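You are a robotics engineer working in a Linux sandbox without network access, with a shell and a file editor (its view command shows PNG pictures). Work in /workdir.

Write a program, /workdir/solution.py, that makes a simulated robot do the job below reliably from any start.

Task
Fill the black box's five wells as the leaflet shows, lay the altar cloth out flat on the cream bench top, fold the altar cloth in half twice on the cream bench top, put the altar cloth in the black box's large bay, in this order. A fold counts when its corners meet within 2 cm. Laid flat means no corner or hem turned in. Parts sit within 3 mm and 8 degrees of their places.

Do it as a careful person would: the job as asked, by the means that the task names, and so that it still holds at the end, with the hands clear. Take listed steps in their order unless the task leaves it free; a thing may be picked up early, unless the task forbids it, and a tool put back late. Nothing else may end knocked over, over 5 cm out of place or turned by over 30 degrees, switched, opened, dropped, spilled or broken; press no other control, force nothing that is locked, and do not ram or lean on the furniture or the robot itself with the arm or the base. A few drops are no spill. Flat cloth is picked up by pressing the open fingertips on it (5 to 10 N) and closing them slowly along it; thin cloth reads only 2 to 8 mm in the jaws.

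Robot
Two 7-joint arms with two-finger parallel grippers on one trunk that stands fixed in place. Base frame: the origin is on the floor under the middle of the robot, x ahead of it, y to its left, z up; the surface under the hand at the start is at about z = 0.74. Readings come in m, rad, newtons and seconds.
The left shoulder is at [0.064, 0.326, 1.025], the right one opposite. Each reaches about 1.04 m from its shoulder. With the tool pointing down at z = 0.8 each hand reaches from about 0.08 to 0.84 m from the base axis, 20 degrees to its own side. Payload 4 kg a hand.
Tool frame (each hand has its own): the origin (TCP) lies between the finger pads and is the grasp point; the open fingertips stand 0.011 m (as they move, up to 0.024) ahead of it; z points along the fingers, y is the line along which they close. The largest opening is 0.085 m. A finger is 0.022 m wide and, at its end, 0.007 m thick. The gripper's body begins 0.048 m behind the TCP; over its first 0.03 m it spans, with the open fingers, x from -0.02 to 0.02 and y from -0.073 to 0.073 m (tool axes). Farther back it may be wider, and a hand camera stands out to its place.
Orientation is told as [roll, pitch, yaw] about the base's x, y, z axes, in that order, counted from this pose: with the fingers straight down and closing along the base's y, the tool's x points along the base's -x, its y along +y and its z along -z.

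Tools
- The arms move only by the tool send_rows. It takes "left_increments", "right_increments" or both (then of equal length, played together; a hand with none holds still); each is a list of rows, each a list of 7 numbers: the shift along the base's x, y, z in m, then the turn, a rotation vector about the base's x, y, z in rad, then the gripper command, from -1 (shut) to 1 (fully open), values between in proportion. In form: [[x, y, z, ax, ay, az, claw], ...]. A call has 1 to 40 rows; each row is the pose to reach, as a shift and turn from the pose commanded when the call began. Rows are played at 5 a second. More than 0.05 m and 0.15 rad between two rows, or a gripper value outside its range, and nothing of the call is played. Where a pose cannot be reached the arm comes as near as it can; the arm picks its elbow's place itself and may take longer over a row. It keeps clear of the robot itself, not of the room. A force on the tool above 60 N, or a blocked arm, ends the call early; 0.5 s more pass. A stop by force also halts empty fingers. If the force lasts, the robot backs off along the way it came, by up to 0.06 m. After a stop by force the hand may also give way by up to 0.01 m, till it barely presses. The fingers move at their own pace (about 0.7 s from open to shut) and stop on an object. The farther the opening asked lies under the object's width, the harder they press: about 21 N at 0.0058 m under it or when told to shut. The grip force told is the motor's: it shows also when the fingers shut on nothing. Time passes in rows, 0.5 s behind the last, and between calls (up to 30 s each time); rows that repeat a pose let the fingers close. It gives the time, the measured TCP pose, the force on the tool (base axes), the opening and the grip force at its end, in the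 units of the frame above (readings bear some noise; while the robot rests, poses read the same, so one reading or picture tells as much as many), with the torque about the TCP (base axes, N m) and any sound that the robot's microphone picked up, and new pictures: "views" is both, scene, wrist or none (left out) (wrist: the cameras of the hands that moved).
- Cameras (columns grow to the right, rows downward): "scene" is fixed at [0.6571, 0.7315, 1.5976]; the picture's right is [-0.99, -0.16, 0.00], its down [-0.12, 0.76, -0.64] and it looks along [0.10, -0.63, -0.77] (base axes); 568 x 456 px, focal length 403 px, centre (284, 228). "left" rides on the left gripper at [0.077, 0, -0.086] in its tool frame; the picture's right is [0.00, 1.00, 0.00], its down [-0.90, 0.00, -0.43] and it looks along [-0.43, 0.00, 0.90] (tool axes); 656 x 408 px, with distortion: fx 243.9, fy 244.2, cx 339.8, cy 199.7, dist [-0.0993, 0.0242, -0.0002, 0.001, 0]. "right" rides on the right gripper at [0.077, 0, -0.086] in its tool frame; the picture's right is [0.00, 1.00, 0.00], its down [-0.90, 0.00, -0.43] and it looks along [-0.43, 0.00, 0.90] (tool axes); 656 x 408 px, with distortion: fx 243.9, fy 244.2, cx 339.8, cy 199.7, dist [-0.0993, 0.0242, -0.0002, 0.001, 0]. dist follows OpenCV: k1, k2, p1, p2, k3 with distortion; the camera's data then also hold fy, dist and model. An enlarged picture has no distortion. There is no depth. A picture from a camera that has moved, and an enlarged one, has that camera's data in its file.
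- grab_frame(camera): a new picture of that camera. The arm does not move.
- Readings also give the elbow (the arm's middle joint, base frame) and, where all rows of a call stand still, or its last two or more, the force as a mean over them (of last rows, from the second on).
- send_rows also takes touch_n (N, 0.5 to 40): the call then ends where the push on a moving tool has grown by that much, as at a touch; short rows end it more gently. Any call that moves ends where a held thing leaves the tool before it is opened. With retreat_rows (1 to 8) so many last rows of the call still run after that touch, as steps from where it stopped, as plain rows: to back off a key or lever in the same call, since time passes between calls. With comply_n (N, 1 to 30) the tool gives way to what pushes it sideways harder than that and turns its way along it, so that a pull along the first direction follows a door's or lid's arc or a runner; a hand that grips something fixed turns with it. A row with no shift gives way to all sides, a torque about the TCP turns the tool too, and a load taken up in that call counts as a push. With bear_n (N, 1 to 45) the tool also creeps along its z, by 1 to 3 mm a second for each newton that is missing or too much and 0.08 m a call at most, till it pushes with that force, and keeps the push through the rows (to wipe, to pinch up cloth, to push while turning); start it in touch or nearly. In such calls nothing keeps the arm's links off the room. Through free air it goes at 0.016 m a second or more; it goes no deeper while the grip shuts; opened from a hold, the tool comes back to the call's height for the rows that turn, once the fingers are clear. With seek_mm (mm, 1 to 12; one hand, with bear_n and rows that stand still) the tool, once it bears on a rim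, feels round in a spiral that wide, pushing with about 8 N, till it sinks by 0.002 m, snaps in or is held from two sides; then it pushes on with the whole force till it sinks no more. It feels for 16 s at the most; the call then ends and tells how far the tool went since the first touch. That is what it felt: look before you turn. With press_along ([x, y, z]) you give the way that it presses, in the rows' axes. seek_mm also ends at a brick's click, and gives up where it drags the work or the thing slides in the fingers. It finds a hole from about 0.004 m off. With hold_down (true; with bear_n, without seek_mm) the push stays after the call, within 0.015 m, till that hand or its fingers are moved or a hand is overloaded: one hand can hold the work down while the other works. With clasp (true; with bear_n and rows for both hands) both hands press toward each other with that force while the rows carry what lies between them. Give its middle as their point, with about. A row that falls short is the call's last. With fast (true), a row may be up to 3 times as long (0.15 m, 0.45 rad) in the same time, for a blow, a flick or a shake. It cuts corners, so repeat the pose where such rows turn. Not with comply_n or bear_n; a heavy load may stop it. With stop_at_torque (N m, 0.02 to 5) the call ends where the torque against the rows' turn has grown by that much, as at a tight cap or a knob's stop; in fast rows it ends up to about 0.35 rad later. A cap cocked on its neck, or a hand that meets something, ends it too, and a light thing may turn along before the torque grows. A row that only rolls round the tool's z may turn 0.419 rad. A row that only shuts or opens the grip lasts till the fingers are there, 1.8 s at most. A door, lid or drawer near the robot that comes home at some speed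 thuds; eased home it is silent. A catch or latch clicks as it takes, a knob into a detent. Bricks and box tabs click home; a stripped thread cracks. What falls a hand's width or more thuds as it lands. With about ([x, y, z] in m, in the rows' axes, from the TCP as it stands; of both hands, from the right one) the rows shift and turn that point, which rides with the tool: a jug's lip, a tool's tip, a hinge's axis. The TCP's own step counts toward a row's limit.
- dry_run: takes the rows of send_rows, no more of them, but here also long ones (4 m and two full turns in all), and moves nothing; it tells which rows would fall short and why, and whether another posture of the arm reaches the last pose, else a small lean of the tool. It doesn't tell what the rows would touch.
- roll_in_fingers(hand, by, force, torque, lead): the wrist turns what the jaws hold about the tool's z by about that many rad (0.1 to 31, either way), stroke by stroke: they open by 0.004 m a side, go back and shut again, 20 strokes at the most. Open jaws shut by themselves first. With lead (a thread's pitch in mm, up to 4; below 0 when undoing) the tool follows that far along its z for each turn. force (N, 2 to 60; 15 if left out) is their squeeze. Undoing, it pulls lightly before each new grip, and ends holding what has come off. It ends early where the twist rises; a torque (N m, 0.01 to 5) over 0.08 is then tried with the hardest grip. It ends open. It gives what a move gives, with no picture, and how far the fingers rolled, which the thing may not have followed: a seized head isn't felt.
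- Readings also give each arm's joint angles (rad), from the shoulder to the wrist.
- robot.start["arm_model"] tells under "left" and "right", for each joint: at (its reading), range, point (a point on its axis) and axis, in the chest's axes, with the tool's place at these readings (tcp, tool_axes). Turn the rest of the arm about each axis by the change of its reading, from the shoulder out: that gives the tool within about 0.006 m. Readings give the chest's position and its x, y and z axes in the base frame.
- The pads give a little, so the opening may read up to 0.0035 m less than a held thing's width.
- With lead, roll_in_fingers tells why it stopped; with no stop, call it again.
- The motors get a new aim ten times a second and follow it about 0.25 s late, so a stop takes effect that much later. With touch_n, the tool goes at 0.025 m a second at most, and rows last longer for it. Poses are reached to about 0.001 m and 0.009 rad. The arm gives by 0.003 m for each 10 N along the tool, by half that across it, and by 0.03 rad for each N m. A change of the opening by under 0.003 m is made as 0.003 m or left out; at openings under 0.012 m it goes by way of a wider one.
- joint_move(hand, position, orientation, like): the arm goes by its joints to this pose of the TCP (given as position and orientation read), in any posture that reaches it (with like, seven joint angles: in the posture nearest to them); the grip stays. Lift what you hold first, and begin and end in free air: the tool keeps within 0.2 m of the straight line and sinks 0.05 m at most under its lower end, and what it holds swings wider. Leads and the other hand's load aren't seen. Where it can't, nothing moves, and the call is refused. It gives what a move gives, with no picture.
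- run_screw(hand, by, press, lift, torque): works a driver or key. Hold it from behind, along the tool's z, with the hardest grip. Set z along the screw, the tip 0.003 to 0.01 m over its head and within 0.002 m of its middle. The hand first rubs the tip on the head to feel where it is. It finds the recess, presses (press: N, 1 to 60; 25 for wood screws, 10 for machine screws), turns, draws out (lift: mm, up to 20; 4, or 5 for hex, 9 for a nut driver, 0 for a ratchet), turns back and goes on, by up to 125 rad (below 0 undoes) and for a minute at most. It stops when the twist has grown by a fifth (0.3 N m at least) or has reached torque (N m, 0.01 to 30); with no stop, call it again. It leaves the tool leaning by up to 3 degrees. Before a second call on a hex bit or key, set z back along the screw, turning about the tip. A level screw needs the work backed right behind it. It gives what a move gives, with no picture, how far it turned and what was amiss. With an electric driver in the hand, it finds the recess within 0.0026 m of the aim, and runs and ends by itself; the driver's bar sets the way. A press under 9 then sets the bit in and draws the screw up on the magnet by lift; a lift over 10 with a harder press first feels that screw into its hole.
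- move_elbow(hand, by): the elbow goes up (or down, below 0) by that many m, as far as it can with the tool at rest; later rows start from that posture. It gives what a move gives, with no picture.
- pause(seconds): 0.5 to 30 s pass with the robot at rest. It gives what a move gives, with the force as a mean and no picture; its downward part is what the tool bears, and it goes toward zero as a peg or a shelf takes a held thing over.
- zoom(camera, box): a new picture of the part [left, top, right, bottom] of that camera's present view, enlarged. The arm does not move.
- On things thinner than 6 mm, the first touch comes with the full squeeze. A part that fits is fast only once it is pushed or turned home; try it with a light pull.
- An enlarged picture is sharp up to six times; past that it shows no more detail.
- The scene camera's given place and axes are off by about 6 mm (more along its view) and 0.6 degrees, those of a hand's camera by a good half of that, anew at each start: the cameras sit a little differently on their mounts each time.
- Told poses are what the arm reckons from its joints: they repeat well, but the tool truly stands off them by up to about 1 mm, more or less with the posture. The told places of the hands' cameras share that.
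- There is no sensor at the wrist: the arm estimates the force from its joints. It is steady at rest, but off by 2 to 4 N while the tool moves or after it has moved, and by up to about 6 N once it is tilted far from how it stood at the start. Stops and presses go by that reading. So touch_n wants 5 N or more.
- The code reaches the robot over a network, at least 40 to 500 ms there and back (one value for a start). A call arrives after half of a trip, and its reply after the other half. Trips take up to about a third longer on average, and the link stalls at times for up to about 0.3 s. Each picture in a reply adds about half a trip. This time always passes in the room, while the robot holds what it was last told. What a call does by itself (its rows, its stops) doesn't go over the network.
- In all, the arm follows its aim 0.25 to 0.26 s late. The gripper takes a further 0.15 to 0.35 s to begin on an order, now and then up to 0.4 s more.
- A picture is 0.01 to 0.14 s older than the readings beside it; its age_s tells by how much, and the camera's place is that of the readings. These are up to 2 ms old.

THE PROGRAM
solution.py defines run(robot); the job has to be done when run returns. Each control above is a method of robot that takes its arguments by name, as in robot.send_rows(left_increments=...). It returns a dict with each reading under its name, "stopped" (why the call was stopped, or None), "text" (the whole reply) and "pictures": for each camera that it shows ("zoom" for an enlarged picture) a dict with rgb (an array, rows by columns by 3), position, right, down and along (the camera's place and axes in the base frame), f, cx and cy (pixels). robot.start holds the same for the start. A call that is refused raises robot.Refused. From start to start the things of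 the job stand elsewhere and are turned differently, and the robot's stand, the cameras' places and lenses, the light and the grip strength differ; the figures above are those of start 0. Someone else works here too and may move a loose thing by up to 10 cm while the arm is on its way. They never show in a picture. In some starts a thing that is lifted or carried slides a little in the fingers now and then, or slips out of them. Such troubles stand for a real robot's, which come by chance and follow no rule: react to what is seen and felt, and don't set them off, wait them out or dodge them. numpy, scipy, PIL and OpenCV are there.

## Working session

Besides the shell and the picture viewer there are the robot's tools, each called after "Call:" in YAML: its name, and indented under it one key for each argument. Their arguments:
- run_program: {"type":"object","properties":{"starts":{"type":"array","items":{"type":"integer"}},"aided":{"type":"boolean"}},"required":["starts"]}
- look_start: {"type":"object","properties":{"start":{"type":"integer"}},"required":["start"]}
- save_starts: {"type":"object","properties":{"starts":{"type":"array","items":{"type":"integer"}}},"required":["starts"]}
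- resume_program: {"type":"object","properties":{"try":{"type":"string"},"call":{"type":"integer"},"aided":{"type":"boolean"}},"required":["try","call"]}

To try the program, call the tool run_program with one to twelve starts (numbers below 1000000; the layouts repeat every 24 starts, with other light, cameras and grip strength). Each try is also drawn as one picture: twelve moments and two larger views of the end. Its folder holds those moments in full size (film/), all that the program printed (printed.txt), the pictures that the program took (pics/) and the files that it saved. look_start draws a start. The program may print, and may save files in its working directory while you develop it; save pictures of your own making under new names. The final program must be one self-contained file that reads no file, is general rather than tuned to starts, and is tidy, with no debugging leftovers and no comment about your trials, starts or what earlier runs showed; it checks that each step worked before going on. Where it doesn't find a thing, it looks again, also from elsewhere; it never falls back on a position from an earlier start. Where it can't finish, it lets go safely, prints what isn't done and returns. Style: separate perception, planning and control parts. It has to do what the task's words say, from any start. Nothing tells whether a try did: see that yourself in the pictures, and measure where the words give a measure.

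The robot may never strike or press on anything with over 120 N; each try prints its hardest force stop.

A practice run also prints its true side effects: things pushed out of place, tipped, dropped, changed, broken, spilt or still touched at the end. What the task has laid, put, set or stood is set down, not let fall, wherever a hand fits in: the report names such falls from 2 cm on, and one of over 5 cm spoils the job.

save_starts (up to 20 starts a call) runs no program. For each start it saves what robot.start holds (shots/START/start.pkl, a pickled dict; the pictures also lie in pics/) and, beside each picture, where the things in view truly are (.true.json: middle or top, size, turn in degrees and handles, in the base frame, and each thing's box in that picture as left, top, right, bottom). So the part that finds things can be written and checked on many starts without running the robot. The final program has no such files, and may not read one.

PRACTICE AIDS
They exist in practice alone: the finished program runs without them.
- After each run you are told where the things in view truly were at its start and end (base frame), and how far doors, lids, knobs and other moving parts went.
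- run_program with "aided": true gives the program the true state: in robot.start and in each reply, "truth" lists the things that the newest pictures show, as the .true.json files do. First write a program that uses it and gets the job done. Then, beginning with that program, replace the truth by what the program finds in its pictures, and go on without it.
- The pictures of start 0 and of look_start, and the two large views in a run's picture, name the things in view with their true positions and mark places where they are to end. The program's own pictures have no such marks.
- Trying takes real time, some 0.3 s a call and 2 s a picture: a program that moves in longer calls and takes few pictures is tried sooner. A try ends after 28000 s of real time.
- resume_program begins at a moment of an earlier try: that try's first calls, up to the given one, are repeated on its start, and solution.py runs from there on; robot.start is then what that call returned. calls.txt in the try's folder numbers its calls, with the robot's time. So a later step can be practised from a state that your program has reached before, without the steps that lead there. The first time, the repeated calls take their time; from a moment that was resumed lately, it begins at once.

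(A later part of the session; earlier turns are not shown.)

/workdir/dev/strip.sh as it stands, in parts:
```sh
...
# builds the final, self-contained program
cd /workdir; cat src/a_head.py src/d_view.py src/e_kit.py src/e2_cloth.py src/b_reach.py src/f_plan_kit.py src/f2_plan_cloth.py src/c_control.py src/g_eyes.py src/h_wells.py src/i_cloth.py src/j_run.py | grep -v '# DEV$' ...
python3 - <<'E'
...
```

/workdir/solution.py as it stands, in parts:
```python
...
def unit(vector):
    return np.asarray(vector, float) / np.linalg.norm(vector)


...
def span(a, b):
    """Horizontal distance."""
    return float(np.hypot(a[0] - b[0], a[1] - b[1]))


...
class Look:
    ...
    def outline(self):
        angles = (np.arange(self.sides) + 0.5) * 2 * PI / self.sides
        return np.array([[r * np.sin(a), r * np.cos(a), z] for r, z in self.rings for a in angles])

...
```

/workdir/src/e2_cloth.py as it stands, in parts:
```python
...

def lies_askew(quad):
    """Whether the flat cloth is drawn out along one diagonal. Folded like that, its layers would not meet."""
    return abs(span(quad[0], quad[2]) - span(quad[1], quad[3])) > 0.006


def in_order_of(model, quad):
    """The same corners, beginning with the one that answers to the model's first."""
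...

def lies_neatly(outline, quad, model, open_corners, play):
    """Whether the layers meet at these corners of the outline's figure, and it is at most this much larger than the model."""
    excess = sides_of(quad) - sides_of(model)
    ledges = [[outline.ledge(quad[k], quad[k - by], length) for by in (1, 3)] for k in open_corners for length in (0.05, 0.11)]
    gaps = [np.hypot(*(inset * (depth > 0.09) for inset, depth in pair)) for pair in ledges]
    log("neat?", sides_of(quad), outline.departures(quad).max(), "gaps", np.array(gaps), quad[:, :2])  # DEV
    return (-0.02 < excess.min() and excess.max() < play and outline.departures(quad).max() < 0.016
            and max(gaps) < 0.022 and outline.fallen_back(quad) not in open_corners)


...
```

```bash
cd /workdir; cat src/c_control.py; sed -n 1,80p src/e_kit.py
```

```text
# ======================================================================================
# Control: the arms
# ======================================================================================


@dataclass
class Step:
    """A waypoint of one hand. What is None stays as it is."""
    at: object = None
    axes: object = None
    opening: object = None
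    rows: int = 1


class Arms:
    """Moves the hands through absolute poses and keeps the latest readings."""

    def __init__(self, robot):
        self.robot = robot
        self.reading = robot.start
        self.asked = {hand: FULL_OPEN if self.opening(hand) > 0.08 else 0.0 if self.opening(hand) < 0.01
                      else self.opening(hand) for hand in HANDS}

    def place(self, hand):
        return np.array(self.reading[hand + "_position"], float)

    def axes(self, hand):
        return Rotation.from_euler("xyz", self.reading[hand + "_orientation"]).as_matrix() @ TOOL_DOWN

    def opening(self, hand):
        return self.reading[hand + "_opening"]

    def force(self, hand):
        return np.array(self.reading[hand + "_contact_force"], float)

    def poses(self, paths, speed=0.048, spin=0.14):
        """One pose for each row and hand. The hands pass their waypoints together, and each
        wrist turns the way that stays clear of its last joint's end."""
        now, poses = {}, {hand: [] for hand in paths}
        for hand in paths:
            swing, facing = swing_and_facing(self.axes(hand))
            now[hand] = np.r_[self.place(hand), swing, free_facing(hand, self.place(hand), self.axes(hand), facing),
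                              self.asked[hand]]
        for steps in itertools.zip_longest(*paths.values(), fillvalue=Step()):
            goal, count = {}, 1
            for hand, step in zip(paths, steps):
                new = now[hand].copy()
                if step.at is not None:
                    new[:3] = step.at
                if step.axes is not None:
                    new[3:6], facing = swing_and_facing(step.axes)
                    new[6] = free_facing(hand, new[:3], step.axes, facing)
                if step.opening is not None:
                    new[7] = step.opening
                change = new - now[hand]
                angle = np.linalg.norm(change[3:6] + UP * change[6]) * (1 + 0.4 * np.linalg.norm(new[3:6]))
                count = max(count, step.rows, int(np.ceil(np.linalg.norm(change[:3]) / speed - 1e-6)),
                            int(np.ceil(angle / spin - 1e-6)))
                goal[hand] = new
            for hand in paths:
                for state in np.linspace(now[hand], goal[hand], count + 1)[1:]:
                    poses[hand].append((state[:3], turn(state[3:6]) @ tool(state[6]), state[7]))
            now = goal
        return poses

    @staticmethod
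    def _rows(poses, place, axes):
        return [[*map(float, at - place), *map(float, Rotation.from_matrix(to @ axes.T).as_rotvec()),
                 float(np.clip(2 * opening / FULL_OPEN - 1, -1, 1))] for at, to, opening in poses]

    def move(self, paths, speed=0.048, spin=0.14, **options):
        """Play the waypoints {hand: [Step]}. True if nothing stopped the call or fell short."""
        poses = self.poses(paths, speed, spin)
        base = {hand: (self.place(hand), self.axes(hand)) for hand in paths}
        total = len(next(iter(poses.values())))
        for first in range(0, total, 40):
            part = {hand: poses[hand][first:first + 40] for hand in paths}
            rows = {hand + "_increments": self._rows(part[hand], *base[hand]) for hand in paths}
            self.reading = self.robot.send_rows(**rows, **options)
            if self.reading["stopped"] or "out of reach" in self.reading["text"]:
                "changed by as much" in (self.reading["stopped"] or "") or log("stop", self.reading["stopped"], [l for l in self.reading["text"].split("\n") if "reach" in l])  # DEV
                return False
            for hand in paths:
                base[hand], self.asked[hand] = part[hand][-1][:2], part[hand][-1][2]
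        return True

    def could(self, paths):
        """Whether the robot reckons that it could play these waypoints, with its arms clear of each other."""
        poses = self.poses(paths)
        rows = {hand + "_increments": self._rows(poses[hand][:40], self.place(hand), self.axes(hand)) for hand in paths}
        return "fall short" not in self.robot.dry_run(**rows)["text"]

    def go(self, hand, *steps, **options):
        return self.move({hand: list(steps)}, **options)

    def travel(self, hand, at, axes, height, opening=None):
        """Go to the pose by way of this height, or higher where either end lies higher."""
        here, steps = self.place(hand), []
        if here[2] < height - 0.005:
            steps.append(Step(at_height(here, height)))
        steps.append(Step(at_height(at, max(at[2], height)), axes, opening))
        if at[2] < height:
            steps.append(Step(at))
        return self.go(hand, *steps)

    def settle(self, hand, at, axes):
        """Take out what is left between the measured pose and the wanted one."""
        for _ in range(2):
            slant = np.linalg.norm(Rotation.from_matrix(axes @ self.axes(hand).T).as_rotvec())
            if np.linalg.norm(self.place(hand) - at) > 0.0004 or slant > 0.006:
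                self.go(hand, Step(at, axes))

    def is_flipped(self, hand):
        """Whether the wrist has turned over on its way. Like that, its last joint soon meets its end."""
        return self.reading[hand + "_joint angles"][5] < 0

    def rest(self, hand):
        """Rise clear of the things and go by the joints to the rest pose, elbow up and with the wrist mid-range."""
        if self.place(hand)[2] < OVER_PARTS + 0.02:
            self.go(hand, Step(at_height(self.place(hand), OVER_PARTS + 0.05)))
        at, axes = rest_pose(hand)
        angles = Rotation.from_matrix(axes @ TOOL_DOWN).as_euler("xyz")
        try:
            self.reading = self.robot.joint_move(hand=hand, position=list(map(float, at)),
                                                 orientation=list(map(float, angles)), like=easy_posture(hand, at))
        except self.robot.Refused:
            self.go(hand, Step(at, axes))


# ======================================================================================
# Perception: the bench, the box and the parts
# ======================================================================================

def find_bench(views):
    """The frame on the bench's front edge, nearest to the robot and heading into the bench."""
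    points, inward = [], []
    for view in views:
        top = tidied(view.mask("bench"), 3, 2)
        pieces = blobs(top, 4000)
        if not pieces:
            continue
        top = np.zeros(top.shape, np.float32)
        top[tuple(np.vstack(pieces).T[::-1])] = 1
        smooth = cv2.GaussianBlur(top, (0, 0), 3)
        rim = np.argwhere((top > 0) & (cv2.erode(top, disc(1)) == 0))
        slope = np.stack([np.gradient(smooth, axis=axis)[tuple(rim.T)] for axis in (1, 0)], -1)
        slope /= np.linalg.norm(slope, axis=1, keepdims=True) + 1e-9
        rim = rim[:, ::-1].astype(float)
        lit = view.sample(view.mask("dark").astype(np.float32), (rim - 7 * slope)[None])[0] < 0.5
        rim, slope = rim[lit], slope[lit]
        along = view.on_level(rim + 2 * slope[:, ::-1] * [1, -1], BENCH_Z) - view.on_level(rim, BENCH_Z)
        points.append(view.on_level(rim - 0.5 * slope, BENCH_Z))
        inward.append(np.arctan2(along[:, 1], along[:, 0]) - PI / 2)
    if not points:
        return None
    points, inward = np.vstack(points), np.concatenate(inward)
    best = np.zeros(len(points), bool)
    for yaw in np.arange(-1.3, 1.3, 0.01):
        facing = np.abs(wrap(inward - yaw)) < 0.3
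        depth = points @ heading(yaw)
        counts, bins = np.histogram(depth[facing], np.arange(0.25, 0.9, 0.004))
        fits = facing & (np.abs(depth - bins[np.argmax(counts[1:] + counts[:-1]) + 1]) < 0.005)
        if fits.sum() > best.sum():
            best, rough = fits, yaw
    if best.sum() < 150:
        return None
    local = Frame(np.zeros(3), rough).local(points[best])
    slope, depth = np.polyfit(local[:, 1], local[:, 0], 1)
    return Frame(depth * heading(rough - slope), rough - slope)


# The box in the frame of the emblem on the bay's floor; the first axis heads for the wells.
BOX_TOP, WELL_FLOOR, EMBLEM_Z = 0.774, 0.752, 0.745
BOX_HALF, BOX_END, BAY_HALF, WELL_ROW = 0.107, 0.159, 0.102, 0.131
STAR_RING, STAR_PHASE = 0.0505, -0.008


def stars_of(box):
    angles = STAR_PHASE + np.arange(7) * 2 * PI / 7
    return np.array([box.point(STAR_RING * np.cos(a), STAR_RING * np.sin(a), EMBLEM_Z) for a in angles])


def box_clearance(box, points):
    """How far these points lie outside the box's outline."""
    local = box.local(points) - [(BOX_END - BOX_HALF) / 2, 0]
    beyond = np.abs(local) - [(BOX_END + BOX_HALF) / 2, BOX_HALF]
    return np.linalg.norm(np.maximum(beyond, 0), axis=-1) + np.minimum(beyond.max(-1), 0)


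def star_pixels(view):
    """The middles of the small gold spots that lie on a dark ground."""
    rgb = cv2.GaussianBlur(view.rgb.astype(np.float32), (0, 0), 0.6) / view.white.astype(np.float32)
    light, warmth, pixels = rgb @ np.float32([0.7, 0.3, 0]), rgb[..., 0] - rgb[..., 2], []
    raised = cv2.morphologyEx(light, cv2.MORPH_TOPHAT, disc(7))
    for piece in blobs((raised > 0.07) & (warmth > 0.0), 3):
        low, high = piece.min(0) - 4, piece.max(0) + 5
        if not (view.inside(low, 0) and view.inside(high, 0)):
            continue
        window = light[low[1]:high[1], low[0]:high[0]]
        own = np.zeros(window.shape, np.uint8)
        own[tuple((piece - low).T[::-1])] = 1
        near = cv2.dilate(own, disc(1)) > 0
        ground = window[(cv2.dilate(own, disc(3)) > 0) & ~near]
        if np.percentile(ground, 85) < min(0.5, 0.75 * window[near].max()):
            weight = np.clip(window[near] - np.median(ground) - 0.02, 0, None)
            extent = np.ptp(view.on_level(piece, EMBLEM_Z), axis=0).max()
            if 0.003 < extent < 0.017:
                pixels.append(weight @ np.argwhere(near)[:, ::-1] / weight.sum() + low)
```

```bash
cd /workdir; for s in 177 170 14 119 171; do echo == $s; cut -c1-230 runs/121_start$s/log.txt | awk '/flat\? True/{p=1} p' | grep "flat?\|carry first\|wipe {" | head -5; done; sed -n 1,160p src/e2_cloth.py
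```

```text
== 177
[154.8] flat? True 0.97 dep 0.006 (820 190 m0.9) (509 191 m1.0) (519 -121 m0.7) (829 -118 m1.0)
[154.8] carry first_fold None [[0.0221, 0.1893], [0.0278, -0.1232], [0.3437, -0.1176], [0.3317, 0.1934]]
[154.8] wipe {'left': ([0.566, 0.169], [0.516, 0.175]), 'right': ([0.57, -0.104], [0.515, -0.101])}
[166.7] carry first_fold ['left', 'right'] [[-0.032, 0.2018], [-0.0281, -0.1112], [0.285, -0.1182], [0.2811, 0.1947]]
[201.3] wipe {'left': ([0.643, 0.031], [0.617, 0.031])}
== 170
[182.3] flat? True 0.97 dep 0.007 (868 221 m0.8) (558 221 m1.0) (878 -82 m0.8)
[182.3] carry first_fold None [[0.0214, 0.2176], [0.0296, -0.0955], [0.3458, -0.0835], [0.3324, 0.2204]]
[182.3] wipe {'left': ([0.614, 0.2], [0.564, 0.208]), 'right': ([0.622, -0.074], [0.565, -0.069])}
[196.0] carry first_fold ['left', 'right'] [[-0.0306, 0.23], [-0.0253, -0.0829], [0.2879, -0.0879], [0.2825, 0.225]]
[232.8] wipe {'left': ([0.663, 0.065], [0.666, 0.065])}
== 14
[206.5] flat? True 0.97 dep 0.006 (869 318 m0.9) (558 310 m1.0) (575 -0 m0.6) (885 12 m0.8)
[206.5] carry first_fold None [[0.0202, 0.3088], [0.0309, -0.0027], [0.3478, 0.0084], [0.3312, 0.3187]]
[206.5] wipe {'left': ([0.616, 0.29], [0.567, 0.302]), 'right': ([0.625, 0.018], [0.567, 0.025])}
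[217.7] carry first_fold None [[-0.0347, 0.3243], [-0.0257, 0.0114], [0.2874, 0.0102], [0.2784, 0.3231]]
[217.7] wipe {'left': ([0.799, 0.303], [0.809, 0.306]), 'right': ([0.807, 0.03], [0.808, 0.03])}
== 119
[176.1] flat? True 0.96 dep 0.006 (863 222 m0.9) (554 209 m1.0) (582 -100 m0.4) (889 -81 m0.8)
[176.1] wipe {'right': ([0.598, -0.077], [0.58, -0.082]), 'left': ([0.843, 0.202], [0.861, 0.198])}
[190.5] flat? True 0.97 dep 0.003 (874 211 m0.9) (563 212 m1.0) (557 -100 m0.7) (867 -98 m0.8)
[190.5] carry first_fold None [[0.0156, -0.1022], [0.3311, -0.0995], [0.3385, 0.2154], [0.0254, 0.212]]
[190.5] wipe {'left': ([0.618, 0.191], [0.565, 0.195]), 'right': ([0.608, -0.084], [0.565, -0.081])}
== 171
[196.8] flat? True 0.97 dep 0.006 (866 238 m0.9) (557 230 m1.0) (577 -80 m0.5) (884 -70 m0.9)
[196.8] wipe {'left': ([0.846, 0.218], [0.865, 0.226]), 'right': ([0.594, -0.057], [0.583, -0.053])}
[209.9] flat? True 0.99 dep 0.003 (881 239 m0.9) (568 243 m1.0) (561 -70 m0.6) (873 -72 m0.9)
[209.9] carry first_fold None [[0.0185, -0.0718], [0.3359, -0.0705], [0.3408, 0.2465], [0.0266, 0.2433]]
[209.9] wipe {'left': ([0.623, 0.221], [0.569, 0.224]), 'right': ([0.614, -0.055], [0.568, -0.053])}


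# ======================================================================================
# Perception: the cloth
# ======================================================================================

CLOTH_SIDE, LAID_SIDE = 0.316, 0.313  # drawn taut, and lying loose
OUTLINE_STEP = 0.002
MOSTLY_OPEN = 0.64  # a share of the cloth that no doubled one shows


@dataclass
class Corner:
    """A pointed place of the cloth's outline, the bearing of its bisector, and how much it looks like a true corner."""
    point: np.ndarray
    inward: float
    merit: float


@dataclass
class Outline:
    """The cloth's outline in a picture, counter-clockwise in even steps, and which of its points are no hidden stretch."""
    view: View
    points: np.ndarray
    sure: np.ndarray

    @property
    def area(self):
        return cv2.contourArea(self.points[:, :2].astype(np.float32))

    @property
    def share(self):
        return self.area / CLOTH_SIDE ** 2

    @property
    def middle(self):
        moments = cv2.moments(self.points[:, :2].astype(np.float32))
        return np.array([moments["m10"] / moments["m00"], moments["m01"] / moments["m00"], self.points[0, 2]])

    def chords(self, length):
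        """From each point, the vectors to the points this far on and this far back."""
        count = round(length / OUTLINE_STEP)
        return np.roll(self.points, -count, 0) - self.points, np.roll(self.points, count, 0) - self.points

    def angles(self, length):
        on, back = self.chords(length)
        return (np.arctan2(back[:, 1], back[:, 0]) - np.arctan2(on[:, 1], on[:, 0])) % (2 * PI)

    def corners(self):
        """The pointed places, in their order round the outline."""
        fine, coarse, (on, back) = self.angles(0.01), self.angles(0.034), self.chords(0.034)
        sharpness, corners = fine + self.angles(0.02), []
        for index in np.flatnonzero((fine < 2.15) & (coarse < 2.2)):
            near = np.arange(index - 10, index + 11) % len(fine)
            if sharpness[index] == sharpness[near].min() and self.sure[near[4:-4]].mean() > 0.8:
                blunt, rounded = coarse[index] - PI / 2, fine[index] - min(coarse[index], PI / 2)
                merit = 1 - max(0.8 * blunt, -0.3 * blunt) - 1.2 * max(rounded - 0.25, 0)
                corners.append(Corner(self.points[index], bearing(unit(on[index]) + unit(back[index])), merit))
        return [corner for corner in corners if corner.merit > 0]

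    def tips(self, indices):
        """These places as corners, whatever their shape, in their order round the outline."""
        on, back = self.chords(0.06)
        return [Corner(self.points[index], bearing(unit(on[index]) + unit(back[index])), 1.0) for index in sorted(indices)]

    @property
    def farthest(self):
        spans = np.linalg.norm(self.points[:, None] - self.points, axis=-1)
        return np.unravel_index(spans.argmax(), spans.shape)

    @property
    def triangles(self):
        """The signed area that each point makes with the two that lie farthest apart."""
        first, second = self.points[list(self.farthest)]
        return np.cross(self.points - first, second - first)[:, 2] / 2

    def triangle(self):
        """The three corners of a cloth that lies doubled along its diagonal, or None."""
        areas = np.abs(self.triangles)
        fits = span(*self.points[list(self.farthest)]) > 0.37 and self.area < 1.3 * areas.max()
        return self.tips([*self.farthest, areas.argmax()]) if fits else None

    def four_corners(self):
        """The four pointed places that are likeliest to be the corners of a mostly open cloth, or None."""
        def merit(corners):
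            points = np.array([corner.point for corner in corners])
            area = cv2.contourArea(points[:, :2].astype(np.float32)) / self.area
            return sum(corner.merit for corner in corners) + 3 * area if sides_of(points).max() < CLOTH_SIDE + 0.02 else 0

        best = max(itertools.combinations(self.corners(), 4), key=merit, default=None)
        if best and merit(best) > 3.8:
            return best
        return self.tips([*self.farthest, self.triangles.argmax(), self.triangles.argmin()]) if self.share > MOSTLY_OPEN else None

    def quad(self):
        """The corners of the four-sided figure that the outline is nearest to, counter-clockwise."""
        quad = np.c_[cv2.boxPoints(cv2.minAreaRect((self.points[:, :2] * 1000).astype(np.float32))) / 1000,
                     np.full(4, self.points[0, 2])]
        for reach in (0.03, 0.012):
            refined = []
            for before, corner, after in zip(np.roll(quad, 1, 0), quad, np.roll(quad, -1, 0)):
                normals, offsets = [], []
                for other in (before, after):
                    side = Frame(corner, bearing(other - corner))
                    along, off = side.local(self.points).T
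                    used = self.sure & (along > 0.016) & (along < 0.085) & (np.abs(off) < reach)
                    slope, offset = np.polyfit(along[used], off[used], 1) if used.sum() > 12 else (0.0, 0.0)
                    normals.append(heading(side.yaw + PI / 2 + np.arctan(slope))[:2])
                    offsets.append(normals[-1] @ side.point(0, offset, 0)[:2])
                refined.append(at_height(np.linalg.lstsq(np.array(normals), offsets, rcond=None)[0], corner[2]))
            quad = np.array(refined)
        return quad

    def departures(self, quad):
        """How far each point strays from the four-sided figure."""
        return np.abs(beyond(quad, self.points))

    def lighting(self, points):
        """How brightly the cloth is lit at this grid of points, and which of them are free of its print."""
        pixels = self.view.project(points)
        plain = self.view.sample(cv2.erode(self.view.mask("purple").astype(np.float32), disc(2)), pixels) > 0.99
        return np.log(self.view.sample(self.view.shade[2], pixels) + 0.01), plain

    def fallen_back(self, quad):
        """A flap that has fallen back casts dark lines on the cloth. The number of the corner nearest to such lines, or None."""
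        points = Frame(quad[0], bearing(quad[1] - quad[0])).grid(*(np.arange(0, side, 0.001) for side in sides_of(quad)[:2]), quad[0, 2])
        light, plain = self.lighting(points)
        wide, narrow = (cv2.GaussianBlur(light * plain, (0, 0), size) / (cv2.GaussianBlur(np.float32(plain), (0, 0), size) + 1e-4)
                        for size in (5, 1.2))
        inner = np.s_[30:-30, 30:-30]
        lines = points[inner][((wide - narrow) * plain)[inner] > 0.045]
        log("lines", len(lines))  # DEV
        return int(np.linalg.norm(quad - lines.mean(0), axis=1).argmin()) if len(lines) > 100 else None

    def ledge(self, corner, other, length):
        """Where a lower layer stands out, it lies in the shade of the upper one. The plainest such step in shade
        along this length of the side from the corner toward the other: how far in it lies, and its depth."""
        side, insets = Frame(corner, bearing(other - corner)), np.arange(-0.003, 0.034, 0.0005)
        inward = np.sign(side.local(self.middle)[1])
        light, plain = self.lighting(side.grid(np.arange(0.004, length, 0.001), inward * insets, corner[2]))
        steps = cv2.blur((light[:, 6:] - light[:, :-6]) * (plain[:, 6:] & plain[:, :-6]), (1, 13))
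        plainest = np.argsort(steps.max(1))[len(steps) // 2:]
        return float(np.median(insets[3 + steps.argmax(1)[plainest]])), float(np.median(steps.max(1)[plainest]))


def sides_of(quad):
    return np.linalg.norm(np.roll(quad, -1, 0) - quad, axis=1)


def corner_of(quad, k):
    return Corner(quad[k], bearing(unit(quad[k - 1] - quad[k]) + unit(quad[k - 3] - quad[k])), 1.0)


def beyond_sides(quad, points):
    """How far each point lies outside each side of the counter-clockwise figure; below 0 it lies inside."""
    normals = np.cross(np.roll(quad, -1, 0) - quad, UP) / sides_of(quad)[:, None]
    return ((points[:, None] - quad) * normals).sum(-1)


def beyond(quad, points):
```

```bash
cd /workdir; python3 - <<'E'
def sub(f,a,b):
    s=open(f).read(); assert s.count(a)==1,(f,a,s.count(a)); open(f,'w').write(s.replace(a,b))
sub('src/e2_cloth.py','''def lies_askew(quad):
    """Whether the flat cloth is drawn out along one diagonal. Folded like that, its layers would not meet."""
    return abs(span(quad[0], quad[2]) - span(quad[1], quad[3])) > 0.006


''','')
sub('src/e2_cloth.py','''def lies_neatly(''','''def lies_askew(outline):
    """Whether the flat cloth is drawn out along one diagonal. Folded like that, its layers would not meet."""
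    quad = outline.quad()
    first, second = (np.ptp(outline.points @ unit(quad[k + 2] - quad[k])) for k in (0, 1))
    return abs(first - second) > 0.008


def lies_neatly(''')
sub('src/i_cloth.py','lies_askew(quad)','lies_askew(outline)')
E
dev/strip.sh; python3 dev/unused.py; rm -rf tmp/src_122; cp -r src tmp/src_122; cp solution.py tmp/final_122.py; cat dev/judge.py; head -c 1500 tmp/r116.txt; cat dev/stages.py
```

```text
126:    logs = np.log((rgb + 4) / (white + 4).astype(np.float32))
695:        return np.log(self.view.sample(self.view.shade[2], pixels) + 0.01), plain
  2464  14705 125277 solution.py
unused ['run']
undefined set()
longest 138
# rows: start | box x y yaw | five parts x y z | four corners
import numpy as np,sys,itertools
WELLS=[0.0808,0.0387,-0.0024,None,None]
import re
s=open('/workdir/src/e_kit.py').read()
ns={}; exec(open('/workdir/src/a_head.py').read()+open('/workdir/src/d_view.py').read()+s,ns)
for line in open(sys.argv[1]):
    v=np.array(re.findall(r'-?\d+\.?\d*',line),float)
    if not len(v): continue
    st,(bx,by,yaw),P,C=int(v[0]),v[1:4],v[4:19].reshape(5,3),v[19:31].reshape(4,3)
    yaw=np.radians(yaw); box=ns['Frame'](np.array([bx,by,0])-0.026*ns['heading'](yaw),yaw)
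    off=[ns['span'](ns['well_of'](box,p),q) for p,q in zip(ns['PARTS'],P)]
    g={(i,j):np.linalg.norm(C[i]-C[j]) for i,j in itertools.combinations(range(4),2)}
    print(st,'wells mm',np.round(np.array(off)*1000,1),'z',P[:,2],'gaps',' '.join('%d%d:%.0f'%(*k,1000*d) for k,d in g.items()),'max %.1f'%(1000*max(g.values())))
100 0.753 -0.322 -93  0.828 -0.431 0.781 0.786 -0.429 0.791 0.745 -0.426 0.783 0.705 -0.424 0.788 0.665 -0.421 0.784 [0.683, -0.366, 0.746], [0.684, -0.37, 0.747], [0.679, -0.363, 0.752], [0.686, -0.369, 0.745]
101 0.762 -0.368 -102 0.82 -0.486 0.781 0.779 -0.478 0.791 0.739 -0.469 0.783 0.698 -0.461 0.788 0.66 -0.453 0.784 [0.679, -0.404, 0.747], [0.68, -0.407, 0.747], [0.683, -0.399, 0.753], [0.676, -0.405, 0.745]
103 0.762 -0.361 -92 0.839 -0.468 0.781 0.798 -0.467 0.791 0.757 -0.466 0.783 0.716 -0.465 0.788 0.677 -0.463 0.784 [0.696, -0.413, 0.746], [0.694, -0.415, 0.747], [0.69, -0.407, 0.751], [0.699, -0.415, 0.745]
105 0.701 -0.361 -89 0.783 -0.465 0.781 0.742 -0.465 0.791 0.701 -0.465 0.783 0.66 -0.466 0.788 0.621 -0.466 0.784 [0.635, -0.413, 0.746], [0.639, -0.414, 0.747], [0.632, -0.408, 0.751], [0.636, -0.413, 0.745]
107 0.762 -0.32 -83 0.854 -0.415 0.781 0.813 -0.42 0.791 0.772 -0.425 0.783 0.731 -0.429 0.788 0.692 -0.434 0.784 [0.701, -0.377, 0.747], [0.702, -0.38, 0.748], [0.699, -0.376, 0.753], [0.702, -0.376, 0.745]
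108 0.708 -0.305 -96 0.777 -0.418 0.781 0.736 -0.414 0.791 0.695 -0.409 0.783 0.654 -0.405 0.788 0.615 -0.401 0.784 [0.633, -0.346, 0.747], [0.635, -0.352, 0.747], [0.634, -0.347, 0.753], [0.633, -0.346, 0.745]
109 0.752 -0.389 -93 0.828 -0.499 0.781 0.787 -0.496 0.791 0.745 -0.494 0.783 0.705 -0.492 0.788 0.665 -0.491 0.784 [0.683, -0.44, 0.747], [0.683, -0.442, 0.748], [0.683, -0.435, 0.753], [0.684, -0.441, 0.745]
112 0.394 -0.713 -116 0.422 -0.# for each try of a run: the close-ups of the flat cloth, the half, the quarter and the bay
import sys,glob,json,cv2,numpy as np,os
ns={}; exec(''.join(open('/workdir/src/%s.py'%n).read() for n in ('a_head','d_view','e_kit','e2_cloth')),ns); ns['log']=lambda *a:None
def load(f,white=None):
    j=json.load(open(f[:-3]+'json')); j['rgb']=cv2.imread(f)[...,::-1].copy(); return j
rows=[]
for d in sorted(glob.glob(f'/workdir/runs/{sys.argv[1]}_start*'),key=lambda d:int(d.split('start')[-1]))[int(sys.argv[2]):int(sys.argv[3])]:
    seq=[]; white=None
    for f in sorted(glob.glob(d+'/pics/*.png')):
        if 'scene' in f or 'left' in f: continue
        if 'right' in f: last=f; continue
        p=load(f); w=ns['bench_colour'](load(last)['rgb'])
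        try: o=ns['find_cloth'](ns['View'](p,np.zeros(6),w))
        except Exception as e: o=None
        if o and o.share>0.2: seq.append((f,o.share,ns['lies_flat'](o),p))
    flat=[s for s in seq if s[2]]; i=seq.index(flat[0]) if flat else 0
    half=next(s for s in seq[i:] if s[1]<0.6); i=[s[0] for s in seq].index(half[0]); q=next(s for s in seq[i:] if s[1]<0.33)
    ims=[]
    for s in (flat[0] if flat else seq[0],half,q,seq[-1]):
        im=cv2.resize(s[3]['rgb'][...,::-1],(400,249),interpolation=cv2.INTER_AREA).copy(); im=(255*(im/255.)**0.75).astype(np.uint8)
        cv2.putText(im,'%s %s %.2f'%(d.split('start')[-1],os.path.basename(s[0])[:3],s[1]),(3,14),0,0.5,(0,0,255),1); ims.append(im)
    rows.append(np.hstack(ims)); print(d[-8:],[round(s[1],2) for s in seq])
cv2.imwrite('/workdir/tmp/%s.png'%sys.argv[4],np.vstack(rows))
```

Call:
run_program:
  starts: [216,217,218,219,220,221,222,223,224,225,226,227]

```text
start 216: the program ran to its end; ended at 421 s after 220 calls; force stops 0; side effects: none; picture: runs/122_start216/film.png
truly, at the start (base frame, m): altar kit box middle [0.764, -0.326, 0.757], turned -80.0 degrees; votive candle middle [0.598, -0.157, 0.769], turned -80.0 degrees; moon oil bottle middle [0.567, -0.052, 0.779], turned -102.0 degrees; rose salt jar middle [0.571, -0.429, 0.771], turned -62.0 degrees; jade point middle [0.527, -0.104, 0.776], turned -60.0 degrees; incense tube middle [0.57, -0.297, 0.772], turned -113.0 degrees; altar cloth middle [0.677, 0.399, 0.761], its own corners [[0.578, 0.473, 0.742], [0.596, 0.325, 0.741], [0.648, 0.278, 0.741], [0.799, 0.43, 0.741]], 33% lying open; cream bench top top [0.85, 0.1, 0.74], turned 180.0 degrees; black box's large bay top [0.76, -0.301, 0.744], turned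 -170.0 degrees
truly, at the end (base frame, m): altar kit box middle [0.76, -0.338, 0.757], turned -80.0 degrees; votive candle middle [0.858, -0.428, 0.781], turned -177.0 degrees; moon oil bottle middle [0.817, -0.435, 0.791], turned -133.0 degrees; rose salt jar middle [0.776, -0.442, 0.783], turned -62.0 degrees; jade point middle [0.735, -0.449, 0.788], turned -50.0 degrees; incense tube middle [0.697, -0.456, 0.784], turned -113.0 degrees; altar cloth middle [0.752, -0.309, 0.747], its own corners [[0.703, -0.397, 0.747], [0.705, -0.402, 0.748], [0.698, -0.391, 0.752], [0.701, -0.4, 0.745]], 27% lying open; cream bench top top [0.85, 0.1, 0.74], turned 180.0 degrees; black box's large bay top [0.756, -0.312, 0.744], turned -170.0 degrees
The job is done.

start 217: the program ran to its end; ended at 463 s after 201 calls; force stops 0; side effects: none; picture: runs/122_start217/film.png
truly, at the start (base frame, m): altar kit box middle [0.776, -0.287, 0.757], turned -93.0 degrees; votive candle middle [0.584, -0.337, 0.769], turned -88.0 degrees; moon oil bottle middle [0.59, -0.275, 0.779], turned -99.0 degrees; rose salt jar middle [0.645, -0.513, 0.771], turned -117.0 degrees; jade point middle [0.601, -0.149, 0.776], turned -100.0 degrees; incense tube middle [0.604, -0.386, 0.772], turned -84.0 degrees; altar cloth middle [0.727, 0.349, 0.761], its own corners [[0.628, 0.423, 0.742], [0.646, 0.275, 0.741], [0.698, 0.228, 0.741], [0.849, 0.38, 0.741]], 33% lying open; cream bench top top [0.9, 0.05, 0.74], turned 180.0 degrees; black box's large bay top [0.778, -0.261, 0.744], turned 177.0 degrees
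truly, at the end (base frame, m): altar kit box middle [0.782, -0.285, 0.757], turned -93.0 degrees; votive candle middle [0.857, -0.394, 0.781], turned 5.0 degrees; moon oil bottle middle [0.815, -0.391, 0.791], turned -102.0 degrees; rose salt jar middle [0.775, -0.389, 0.783], turned -124.0 degrees; jade point middle [0.734, -0.388, 0.788], turned -123.0 degrees; incense tube middle [0.694, -0.385, 0.784], turned -84.0 degrees; altar cloth middle [0.779, -0.261, 0.748], its own corners [[0.708, -0.341, 0.747], [0.711, -0.333, 0.748], [0.708, -0.324, 0.753], [0.707, -0.343, 0.745]], 27% lying open; cream bench top top [0.9, 0.05, 0.74], turned 180.0 degrees; black box's large bay top [0.784, -0.259, 0.744], turned 177.0 degrees
The job is done.

start 218: the program ran to its end; ended at 454 s after 202 calls; force stops 0; side effects: none; picture: runs/122_start218/film.png
truly, at the start (base frame, m): altar kit box middle [0.755, -0.391, 0.757], turned -94.0 degrees; votive candle middle [0.599, -0.431, 0.769], turned -86.0 degrees; moon oil bottle middle [0.596, -0.214, 0.779], turned -100.0 degrees; rose salt jar middle [0.687, -0.594, 0.771], turned -80.0 degrees; jade point middle [0.576, -0.368, 0.776], turned -62.0 degrees; incense tube middle [0.633, -0.563, 0.772], turned -98.0 degrees; altar cloth middle [0.727, 0.249, 0.761], its own corners [[0.628, 0.323, 0.742], [0.646, 0.175, 0.741], [0.698, 0.128, 0.741], [0.849, 0.28, 0.741]], 33% lying open; cream bench top top [0.9, -0.05, 0.74], turned 180.0 degrees; black box's large bay top [0.757, -0.365, 0.744], turned 176.0 degrees
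truly, at the end (base frame, m): altar kit box middle [0.755, -0.392, 0.757], turned -94.0 degrees; votive candle middle [0.829, -0.503, 0.781], turned -127.0 degrees; moon oil bottle middle [0.787, -0.5, 0.791], turned -104.0 degrees; rose salt jar middle [0.745, -0.497, 0.783], turned -38.0 degrees; jade point middle [0.705, -0.494, 0.788], turned -64.0 degrees; incense tube middle [0.666, -0.491, 0.784], turned -101.0 degrees; altar cloth middle [0.757, -0.363, 0.748], its own corners [[0.685, -0.437, 0.747], [0.685, -0.441, 0.748], [0.684, -0.435, 0.753], [0.685, -0.438, 0.745]], 26% lying open; cream bench top top [0.9, -0.05, 0.74], turned 180.0 degrees; black box's large bay top [0.757, -0.366, 0.744], turned 176.0 degrees
The job is done.

start 219: the program ran to its end; ended at 416 s after 204 calls; force stops 0; side effects: none; picture: runs/122_start219/film.png
truly, at the start (base frame, m): altar kit box middle [0.769, -0.378, 0.757], turned -94.0 degrees; votive candle middle [0.592, -0.323, 0.769], turned -90.0 degrees; moon oil bottle middle [0.653, -0.118, 0.779], turned -130.0 degrees; rose salt jar middle [0.582, -0.438, 0.771], turned -107.0 degrees; jade point middle [0.616, -0.261, 0.776], turned -88.0 degrees; incense tube middle [0.616, -0.381, 0.772], turned -115.0 degrees; altar cloth middle [0.727, 0.349, 0.761], its own corners [[0.628, 0.423, 0.742], [0.646, 0.275, 0.741], [0.698, 0.228, 0.741], [0.849, 0.38, 0.741]], 33% lying open; cream bench top top [0.9, 0.05, 0.74], turned 180.0 degrees; black box's large bay top [0.77, -0.352, 0.744], turned 176.0 degrees
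truly, at the end (base frame, m): altar kit box middle [0.774, -0.376, 0.757], turned -95.0 degrees; votive candle middle [0.846, -0.487, 0.781], turned -91.0 degrees; moon oil bottle middle [0.805, -0.484, 0.791], turned -131.0 degrees; rose salt jar middle [0.764, -0.48, 0.783], turned -109.0 degrees; jade point middle [0.723, -0.477, 0.788], turned -64.0 degrees; incense tube middle [0.684, -0.474, 0.784], turned -115.0 degrees; altar cloth middle [0.771, -0.348, 0.748], its own corners [[0.703, -0.422, 0.746], [0.701, -0.426, 0.747], [0.701, -0.417, 0.752], [0.704, -0.426, 0.745]], 26% lying open; cream bench top top [0.9, 0.05, 0.74], turned 180.0 degrees; black box's large bay top [0.776, -0.35, 0.744], turned 175.0 degrees
The job is done.

start 220: the program ran to its end; ended at 398 s after 201 calls; force stops 0; side effects: none; picture: runs/122_start220/film.png
truly, at the start (base frame, m): altar kit box middle [0.754, -0.323, 0.757], turned -93.0 degrees; votive candle middle [0.581, -0.311, 0.769], turned -86.0 degrees; moon oil bottle middle [0.592, -0.183, 0.779], turned -70.0 degrees; rose salt jar middle [0.673, -0.526, 0.771], turned -83.0 degrees; jade point middle [0.59, -0.255, 0.776], turned -79.0 degrees; incense tube middle [0.59, -0.41, 0.772], turned -97.0 degrees; altar cloth middle [0.727, 0.349, 0.761], its own corners [[0.628, 0.423, 0.742], [0.646, 0.275, 0.741], [0.698, 0.228, 0.741], [0.849, 0.38, 0.741]], 33% lying open; cream bench top top [0.9, 0.05, 0.74], turned 180.0 degrees; black box's large bay top [0.755, -0.297, 0.744], turned 177.0 degrees
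truly, at the end (base frame, m): altar kit box middle [0.754, -0.324, 0.757], turned -93.0 degrees; votive candle middle [0.83, -0.433, 0.781], turned -106.0 degrees; moon oil bottle middle [0.788, -0.431, 0.791], turned -70.0 degrees; rose salt jar middle [0.747, -0.429, 0.783], turned -83.0 degrees; jade point middle [0.706, -0.426, 0.788], turned -62.0 degrees; incense tube middle [0.667, -0.425, 0.784], turned -98.0 degrees; altar cloth middle [0.75, -0.298, 0.748], its own corners [[0.682, -0.377, 0.747], [0.681, -0.374, 0.748], [0.679, -0.366, 0.751], [0.683, -0.379, 0.745]], 26% lying open; cream bench top top [0.9, 0.05, 0.74], turned 180.0 degrees; black box's large bay top [0.756, -0.298, 0.744], turned 177.0 degrees
The job is done.

start 221: the program ran to its end; ended at 354 s after 176 calls; force stops 0; side effects: none; picture: runs/122_start221/film.png
truly, at the start (base frame, m): altar kit box middle [0.763, -0.372, 0.757], turned -102.0 degrees; votive candle middle [0.594, -0.269, 0.769], turned -68.0 degrees; moon oil bottle middle [0.598, -0.162, 0.779], turned -111.0 degrees; rose salt jar middle [0.58, -0.491, 0.771], turned -81.0 degrees; jade point middle [0.66, -0.161, 0.776], turned -80.0 degrees; incense tube middle [0.576, -0.41, 0.772], turned -79.0 degrees; altar cloth middle [0.727, 0.349, 0.761], its own corners [[0.628, 0.423, 0.742], [0.646, 0.276, 0.741], [0.698, 0.228, 0.741], [0.849, 0.38, 0.741]], 33% lying open; cream bench top top [0.9, 0.05, 0.74], turned -180.0 degrees; black box's large bay top [0.768, -0.346, 0.744], turned 168.0 degrees
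truly, at the end (base frame, m): altar kit box middle [0.764, -0.37, 0.757], turned -102.0 degrees; votive candle middle [0.821, -0.489, 0.781], turned -68.0 degrees; moon oil bottle middle [0.78, -0.48, 0.791], turned -111.0 degrees; rose salt jar middle [0.74, -0.472, 0.783], turned -81.0 degrees; jade point middle [0.699, -0.464, 0.788], turned -72.0 degrees; incense tube middle [0.662, -0.455, 0.784], turned -79.0 degrees; altar cloth middle [0.766, -0.343, 0.748], its own corners [[0.688, -0.407, 0.747], [0.686, -0.409, 0.748], [0.685, -0.398, 0.752], [0.688, -0.411, 0.745]], 26% lying open; cream bench top top [0.9, 0.05, 0.74], turned -180.0 degrees; black box's large bay top [0.769, -0.344, 0.744], turned 168.0 degrees
The job is done.

start 222: the program ran to its end; ended at 466 s after 212 calls; force stops 0; side effects: none; picture: runs/122_start222/film.png
truly, at the start (base frame, m): altar kit box middle [0.712, -0.288, 0.757], turned -88.0 degrees; votive candle middle [0.562, -0.375, 0.769], turned -106.0 degrees; moon oil bottle middle [0.551, -0.239, 0.779], turned -92.0 degrees; rose salt jar middle [0.647, -0.486, 0.771], turned -102.0 degrees; jade point middle [0.563, -0.319, 0.776], turned -70.0 degrees; incense tube middle [0.564, -0.458, 0.772], turned -87.0 degrees; altar cloth middle [0.677, 0.299, 0.761], its own corners [[0.578, 0.373, 0.742], [0.596, 0.225, 0.741], [0.648, 0.178, 0.741], [0.799, 0.33, 0.741]], 33% lying open; cream bench top top [0.85, 0.0, 0.74], turned 180.0 degrees; black box's large bay top [0.711, -0.262, 0.744], turned -178.0 degrees
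truly, at the end (base frame, m): altar kit box middle [0.716, -0.283, 0.757], turned -89.0 degrees; votive candle middle [0.798, -0.387, 0.781], turned -157.0 degrees; moon oil bottle middle [0.756, -0.388, 0.791], turned -92.0 degrees; rose salt jar middle [0.715, -0.388, 0.783], turned -103.0 degrees; jade point middle [0.674, -0.389, 0.788], turned -59.0 degrees; incense tube middle [0.635, -0.389, 0.784], turned -86.0 degrees; altar cloth middle [0.71, -0.258, 0.748], its own corners [[0.648, -0.34, 0.747], [0.648, -0.338, 0.748], [0.645, -0.329, 0.752], [0.648, -0.344, 0.745]], 27% lying open; cream bench top top [0.85, 0.0, 0.74], turned 180.0 degrees; black box's large bay top [0.716, -0.257, 0.744], turned -179.0 degrees
The job is done.

start 223: the program ran to its end; ended at 385 s after 196 calls; force stops 0; side effects: none; picture: runs/122_start223/film.png
truly, at the start (base frame, m): altar kit box middle [0.762, -0.365, 0.757], turned -92.0 degrees; votive candle middle [0.607, -0.236, 0.769], turned -114.0 degrees; moon oil bottle middle [0.603, -0.174, 0.779], turned -65.0 degrees; rose salt jar middle [0.603, -0.451, 0.771], turned -118.0 degrees; jade point middle [0.657, -0.18, 0.776], turned -36.0 degrees; incense tube middle [0.592, -0.318, 0.772], turned -56.0 degrees; altar cloth middle [0.727, 0.349, 0.761], its own corners [[0.628, 0.423, 0.742], [0.646, 0.276, 0.741], [0.698, 0.228, 0.741], [0.849, 0.38, 0.741]], 33% lying open; cream bench top top [0.9, 0.05, 0.74], turned -180.0 degrees; black box's large bay top [0.762, -0.339, 0.744], turned 178.0 degrees
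truly, at the end (base frame, m): altar kit box middle [0.763, -0.37, 0.757], turned -92.0 degrees; votive candle middle [0.841, -0.477, 0.781], turned -154.0 degrees; moon oil bottle middle [0.799, -0.476, 0.791], turned -64.0 degrees; rose salt jar middle [0.758, -0.475, 0.783], turned -118.0 degrees; jade point middle [0.717, -0.474, 0.788], turned -62.0 degrees; incense tube middle [0.678, -0.473, 0.784], turned -57.0 degrees; altar cloth middle [0.759, -0.34, 0.748], its own corners [[0.688, -0.413, 0.747], [0.69, -0.417, 0.747], [0.69, -0.407, 0.753], [0.688, -0.416, 0.745]], 26% lying open; cream bench top top [0.9, 0.05, 0.74], turned -180.0 degrees; black box's large bay top [0.763, -0.344, 0.744], turned 178.0 degrees
The job is done.

start 224: the program ran to its end; ended at 420 s after 203 calls; force stops 0; side effects: none; picture: runs/122_start224/film.png
truly, at the start (base frame, m): altar kit box middle [0.735, -0.328, 0.757], turned -110.0 degrees; votive candle middle [0.531, -0.289, 0.769], turned -89.0 degrees; moon oil bottle middle [0.663, -0.066, 0.779], turned -89.0 degrees; rose salt jar middle [0.534, -0.389, 0.771], turned -90.0 degrees; jade point middle [0.549, -0.215, 0.776], turned -67.0 degrees; incense tube middle [0.543, -0.345, 0.772], turned -92.0 degrees; altar cloth middle [0.677, 0.399, 0.761], its own corners [[0.578, 0.473, 0.742], [0.596, 0.325, 0.741], [0.648, 0.278, 0.741], [0.799, 0.43, 0.741]], 33% lying open; cream bench top top [0.85, 0.1, 0.74], turned 180.0 degrees; black box's large bay top [0.743, -0.303, 0.744], turned 160.0 degrees
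truly, at the end (base frame, m): altar kit box middle [0.736, -0.326, 0.757], turned -110.0 degrees; votive candle middle [0.777, -0.452, 0.781], turned -89.0 degrees; moon oil bottle middle [0.737, -0.438, 0.791], turned -89.0 degrees; rose salt jar middle [0.699, -0.424, 0.783], turned -161.0 degrees; jade point middle [0.66, -0.41, 0.788], turned -79.0 degrees; incense tube middle [0.623, -0.397, 0.784], turned -93.0 degrees; altar cloth middle [0.741, -0.296, 0.748], its own corners [[0.654, -0.346, 0.747], [0.655, -0.351, 0.747], [0.654, -0.343, 0.752], [0.651, -0.347, 0.745]], 27% lying open; cream bench top top [0.85, 0.1, 0.74], turned 180.0 degrees; black box's large bay top [0.744, -0.301, 0.744], turned 160.0 degrees
Not done: seat the incense tube

start 225: the program ran to its end; ended at 350 s after 187 calls; force stops 0; side effects: none; picture: runs/122_start225/film.png
truly, at the start (base frame, m): altar kit box middle [0.701, -0.363, 0.757], turned -89.0 degrees; votive candle middle [0.539, -0.361, 0.769], turned -97.0 degrees; moon oil bottle middle [0.57, -0.167, 0.779], turned -83.0 degrees; rose salt jar middle [0.67, -0.577, 0.771], turned -113.0 degrees; jade point middle [0.536, -0.31, 0.776], turned -61.0 degrees; incense tube middle [0.543, -0.476, 0.772], turned -73.0 degrees; altar cloth middle [0.677, 0.299, 0.761], its own corners [[0.578, 0.373, 0.742], [0.596, 0.226, 0.741], [0.648, 0.178, 0.741], [0.799, 0.33, 0.741]], 33% lying open; cream bench top top [0.85, 0.0, 0.74], turned -180.0 degrees; black box's large bay top [0.701, -0.337, 0.744], turned -179.0 degrees
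truly, at the end (base frame, m): altar kit box middle [0.703, -0.364, 0.757], turned -89.0 degrees; votive candle middle [0.786, -0.468, 0.781], turned -147.0 degrees; moon oil bottle middle [0.744, -0.468, 0.791], turned -83.0 degrees; rose salt jar middle [0.703, -0.469, 0.783], turned -114.0 degrees; jade point middle [0.662, -0.47, 0.788], turned -59.0 degrees; incense tube middle [0.622, -0.47, 0.784], turned -74.0 degrees; altar cloth middle [0.701, -0.334, 0.748], its own corners [[0.639, -0.411, 0.747], [0.634, -0.417, 0.746], [0.633, -0.412, 0.752], [0.639, -0.413, 0.745]], 27% lying open; cream bench top top [0.85, 0.0, 0.74], turned -180.0 degrees; black box's large bay top [0.703, -0.338, 0.744], turned -179.0 degrees
The job is done.

start 226: the program ran to its end; ended at 415 s after 185 calls; force stops 0; side effects: none; picture: runs/122_start226/film.png
truly, at the start (base frame, m): altar kit box middle [0.745, -0.335, 0.757], turned -88.0 degrees; votive candle middle [0.596, -0.27, 0.769], turned -90.0 degrees; moon oil bottle middle [0.611, -0.131, 0.779], turned -124.0 degrees; rose salt jar middle [0.709, -0.553, 0.771], turned -118.0 degrees; jade point middle [0.716, -0.137, 0.776], turned -77.0 degrees; incense tube middle [0.576, -0.345, 0.772], turned -81.0 degrees; altar cloth middle [0.727, 0.349, 0.761], its own corners [[0.628, 0.423, 0.742], [0.646, 0.275, 0.741], [0.698, 0.228, 0.741], [0.849, 0.38, 0.741]], 33% lying open; cream bench top top [0.9, 0.05, 0.74], turned 180.0 degrees; black box's large bay top [0.744, -0.309, 0.744], turned -178.0 degrees
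truly, at the end (base frame, m): altar kit box middle [0.746, -0.334, 0.757], turned -87.0 degrees; votive candle middle [0.832, -0.435, 0.781], turned -80.0 degrees; moon oil bottle middle [0.79, -0.437, 0.791], turned -123.0 degrees; rose salt jar middle [0.749, -0.438, 0.783], turned -118.0 degrees; jade point middle [0.708, -0.44, 0.788], turned -57.0 degrees; incense tube middle [0.669, -0.442, 0.784], turned -80.0 degrees; altar cloth middle [0.739, -0.306, 0.748], its own corners [[0.677, -0.388, 0.747], [0.679, -0.389, 0.748], [0.677, -0.381, 0.752], [0.678, -0.39, 0.745]], 26% lying open; cream bench top top [0.9, 0.05, 0.74], turned 180.0 degrees; black box's large bay top [0.745, -0.308, 0.744], turned -177.0 degrees
The job is done.

start 227: the program ran to its end; ended at 370 s after 186 calls; force stops 0; side effects: none; picture: runs/122_start227/film.png
truly, at the start (base frame, m): altar kit box middle [0.762, -0.319, 0.757], turned -83.0 degrees; votive candle middle [0.548, -0.337, 0.769], turned -104.0 degrees; moon oil bottle middle [0.566, -0.14, 0.779], turned -123.0 degrees; rose salt jar middle [0.679, -0.601, 0.771], turned -96.0 degrees; jade point middle [0.598, -0.425, 0.776], turned -93.0 degrees; incense tube middle [0.544, -0.468, 0.772], turned -76.0 degrees; altar cloth middle [0.677, 0.299, 0.761], its own corners [[0.578, 0.373, 0.742], [0.596, 0.225, 0.741], [0.648, 0.178, 0.741], [0.799, 0.33, 0.741]], 33% lying open; cream bench top top [0.85, 0.0, 0.74], turned 180.0 degrees; black box's large bay top [0.76, -0.293, 0.744], turned -173.0 degrees
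truly, at the end (base frame, m): altar kit box middle [0.759, -0.318, 0.757], turned -84.0 degrees; votive candle middle [0.851, -0.413, 0.781], turned -104.0 degrees; moon oil bottle middle [0.81, -0.417, 0.791], turned -117.0 degrees; rose salt jar middle [0.769, -0.422, 0.783], turned -95.0 degrees; jade point middle [0.728, -0.427, 0.788], turned -54.0 degrees; incense tube middle [0.689, -0.431, 0.784], turned -77.0 degrees; altar cloth middle [0.75, -0.293, 0.748], its own corners [[0.694, -0.378, 0.747], [0.693, -0.38, 0.748], [0.694, -0.37, 0.752], [0.694, -0.381, 0.745]], 27% lying open; cream bench top top [0.85, 0.0, 0.74], turned 180.0 degrees; black box's large bay top [0.756, -0.292, 0.744], turned -174.0 degrees
The job is done.
```

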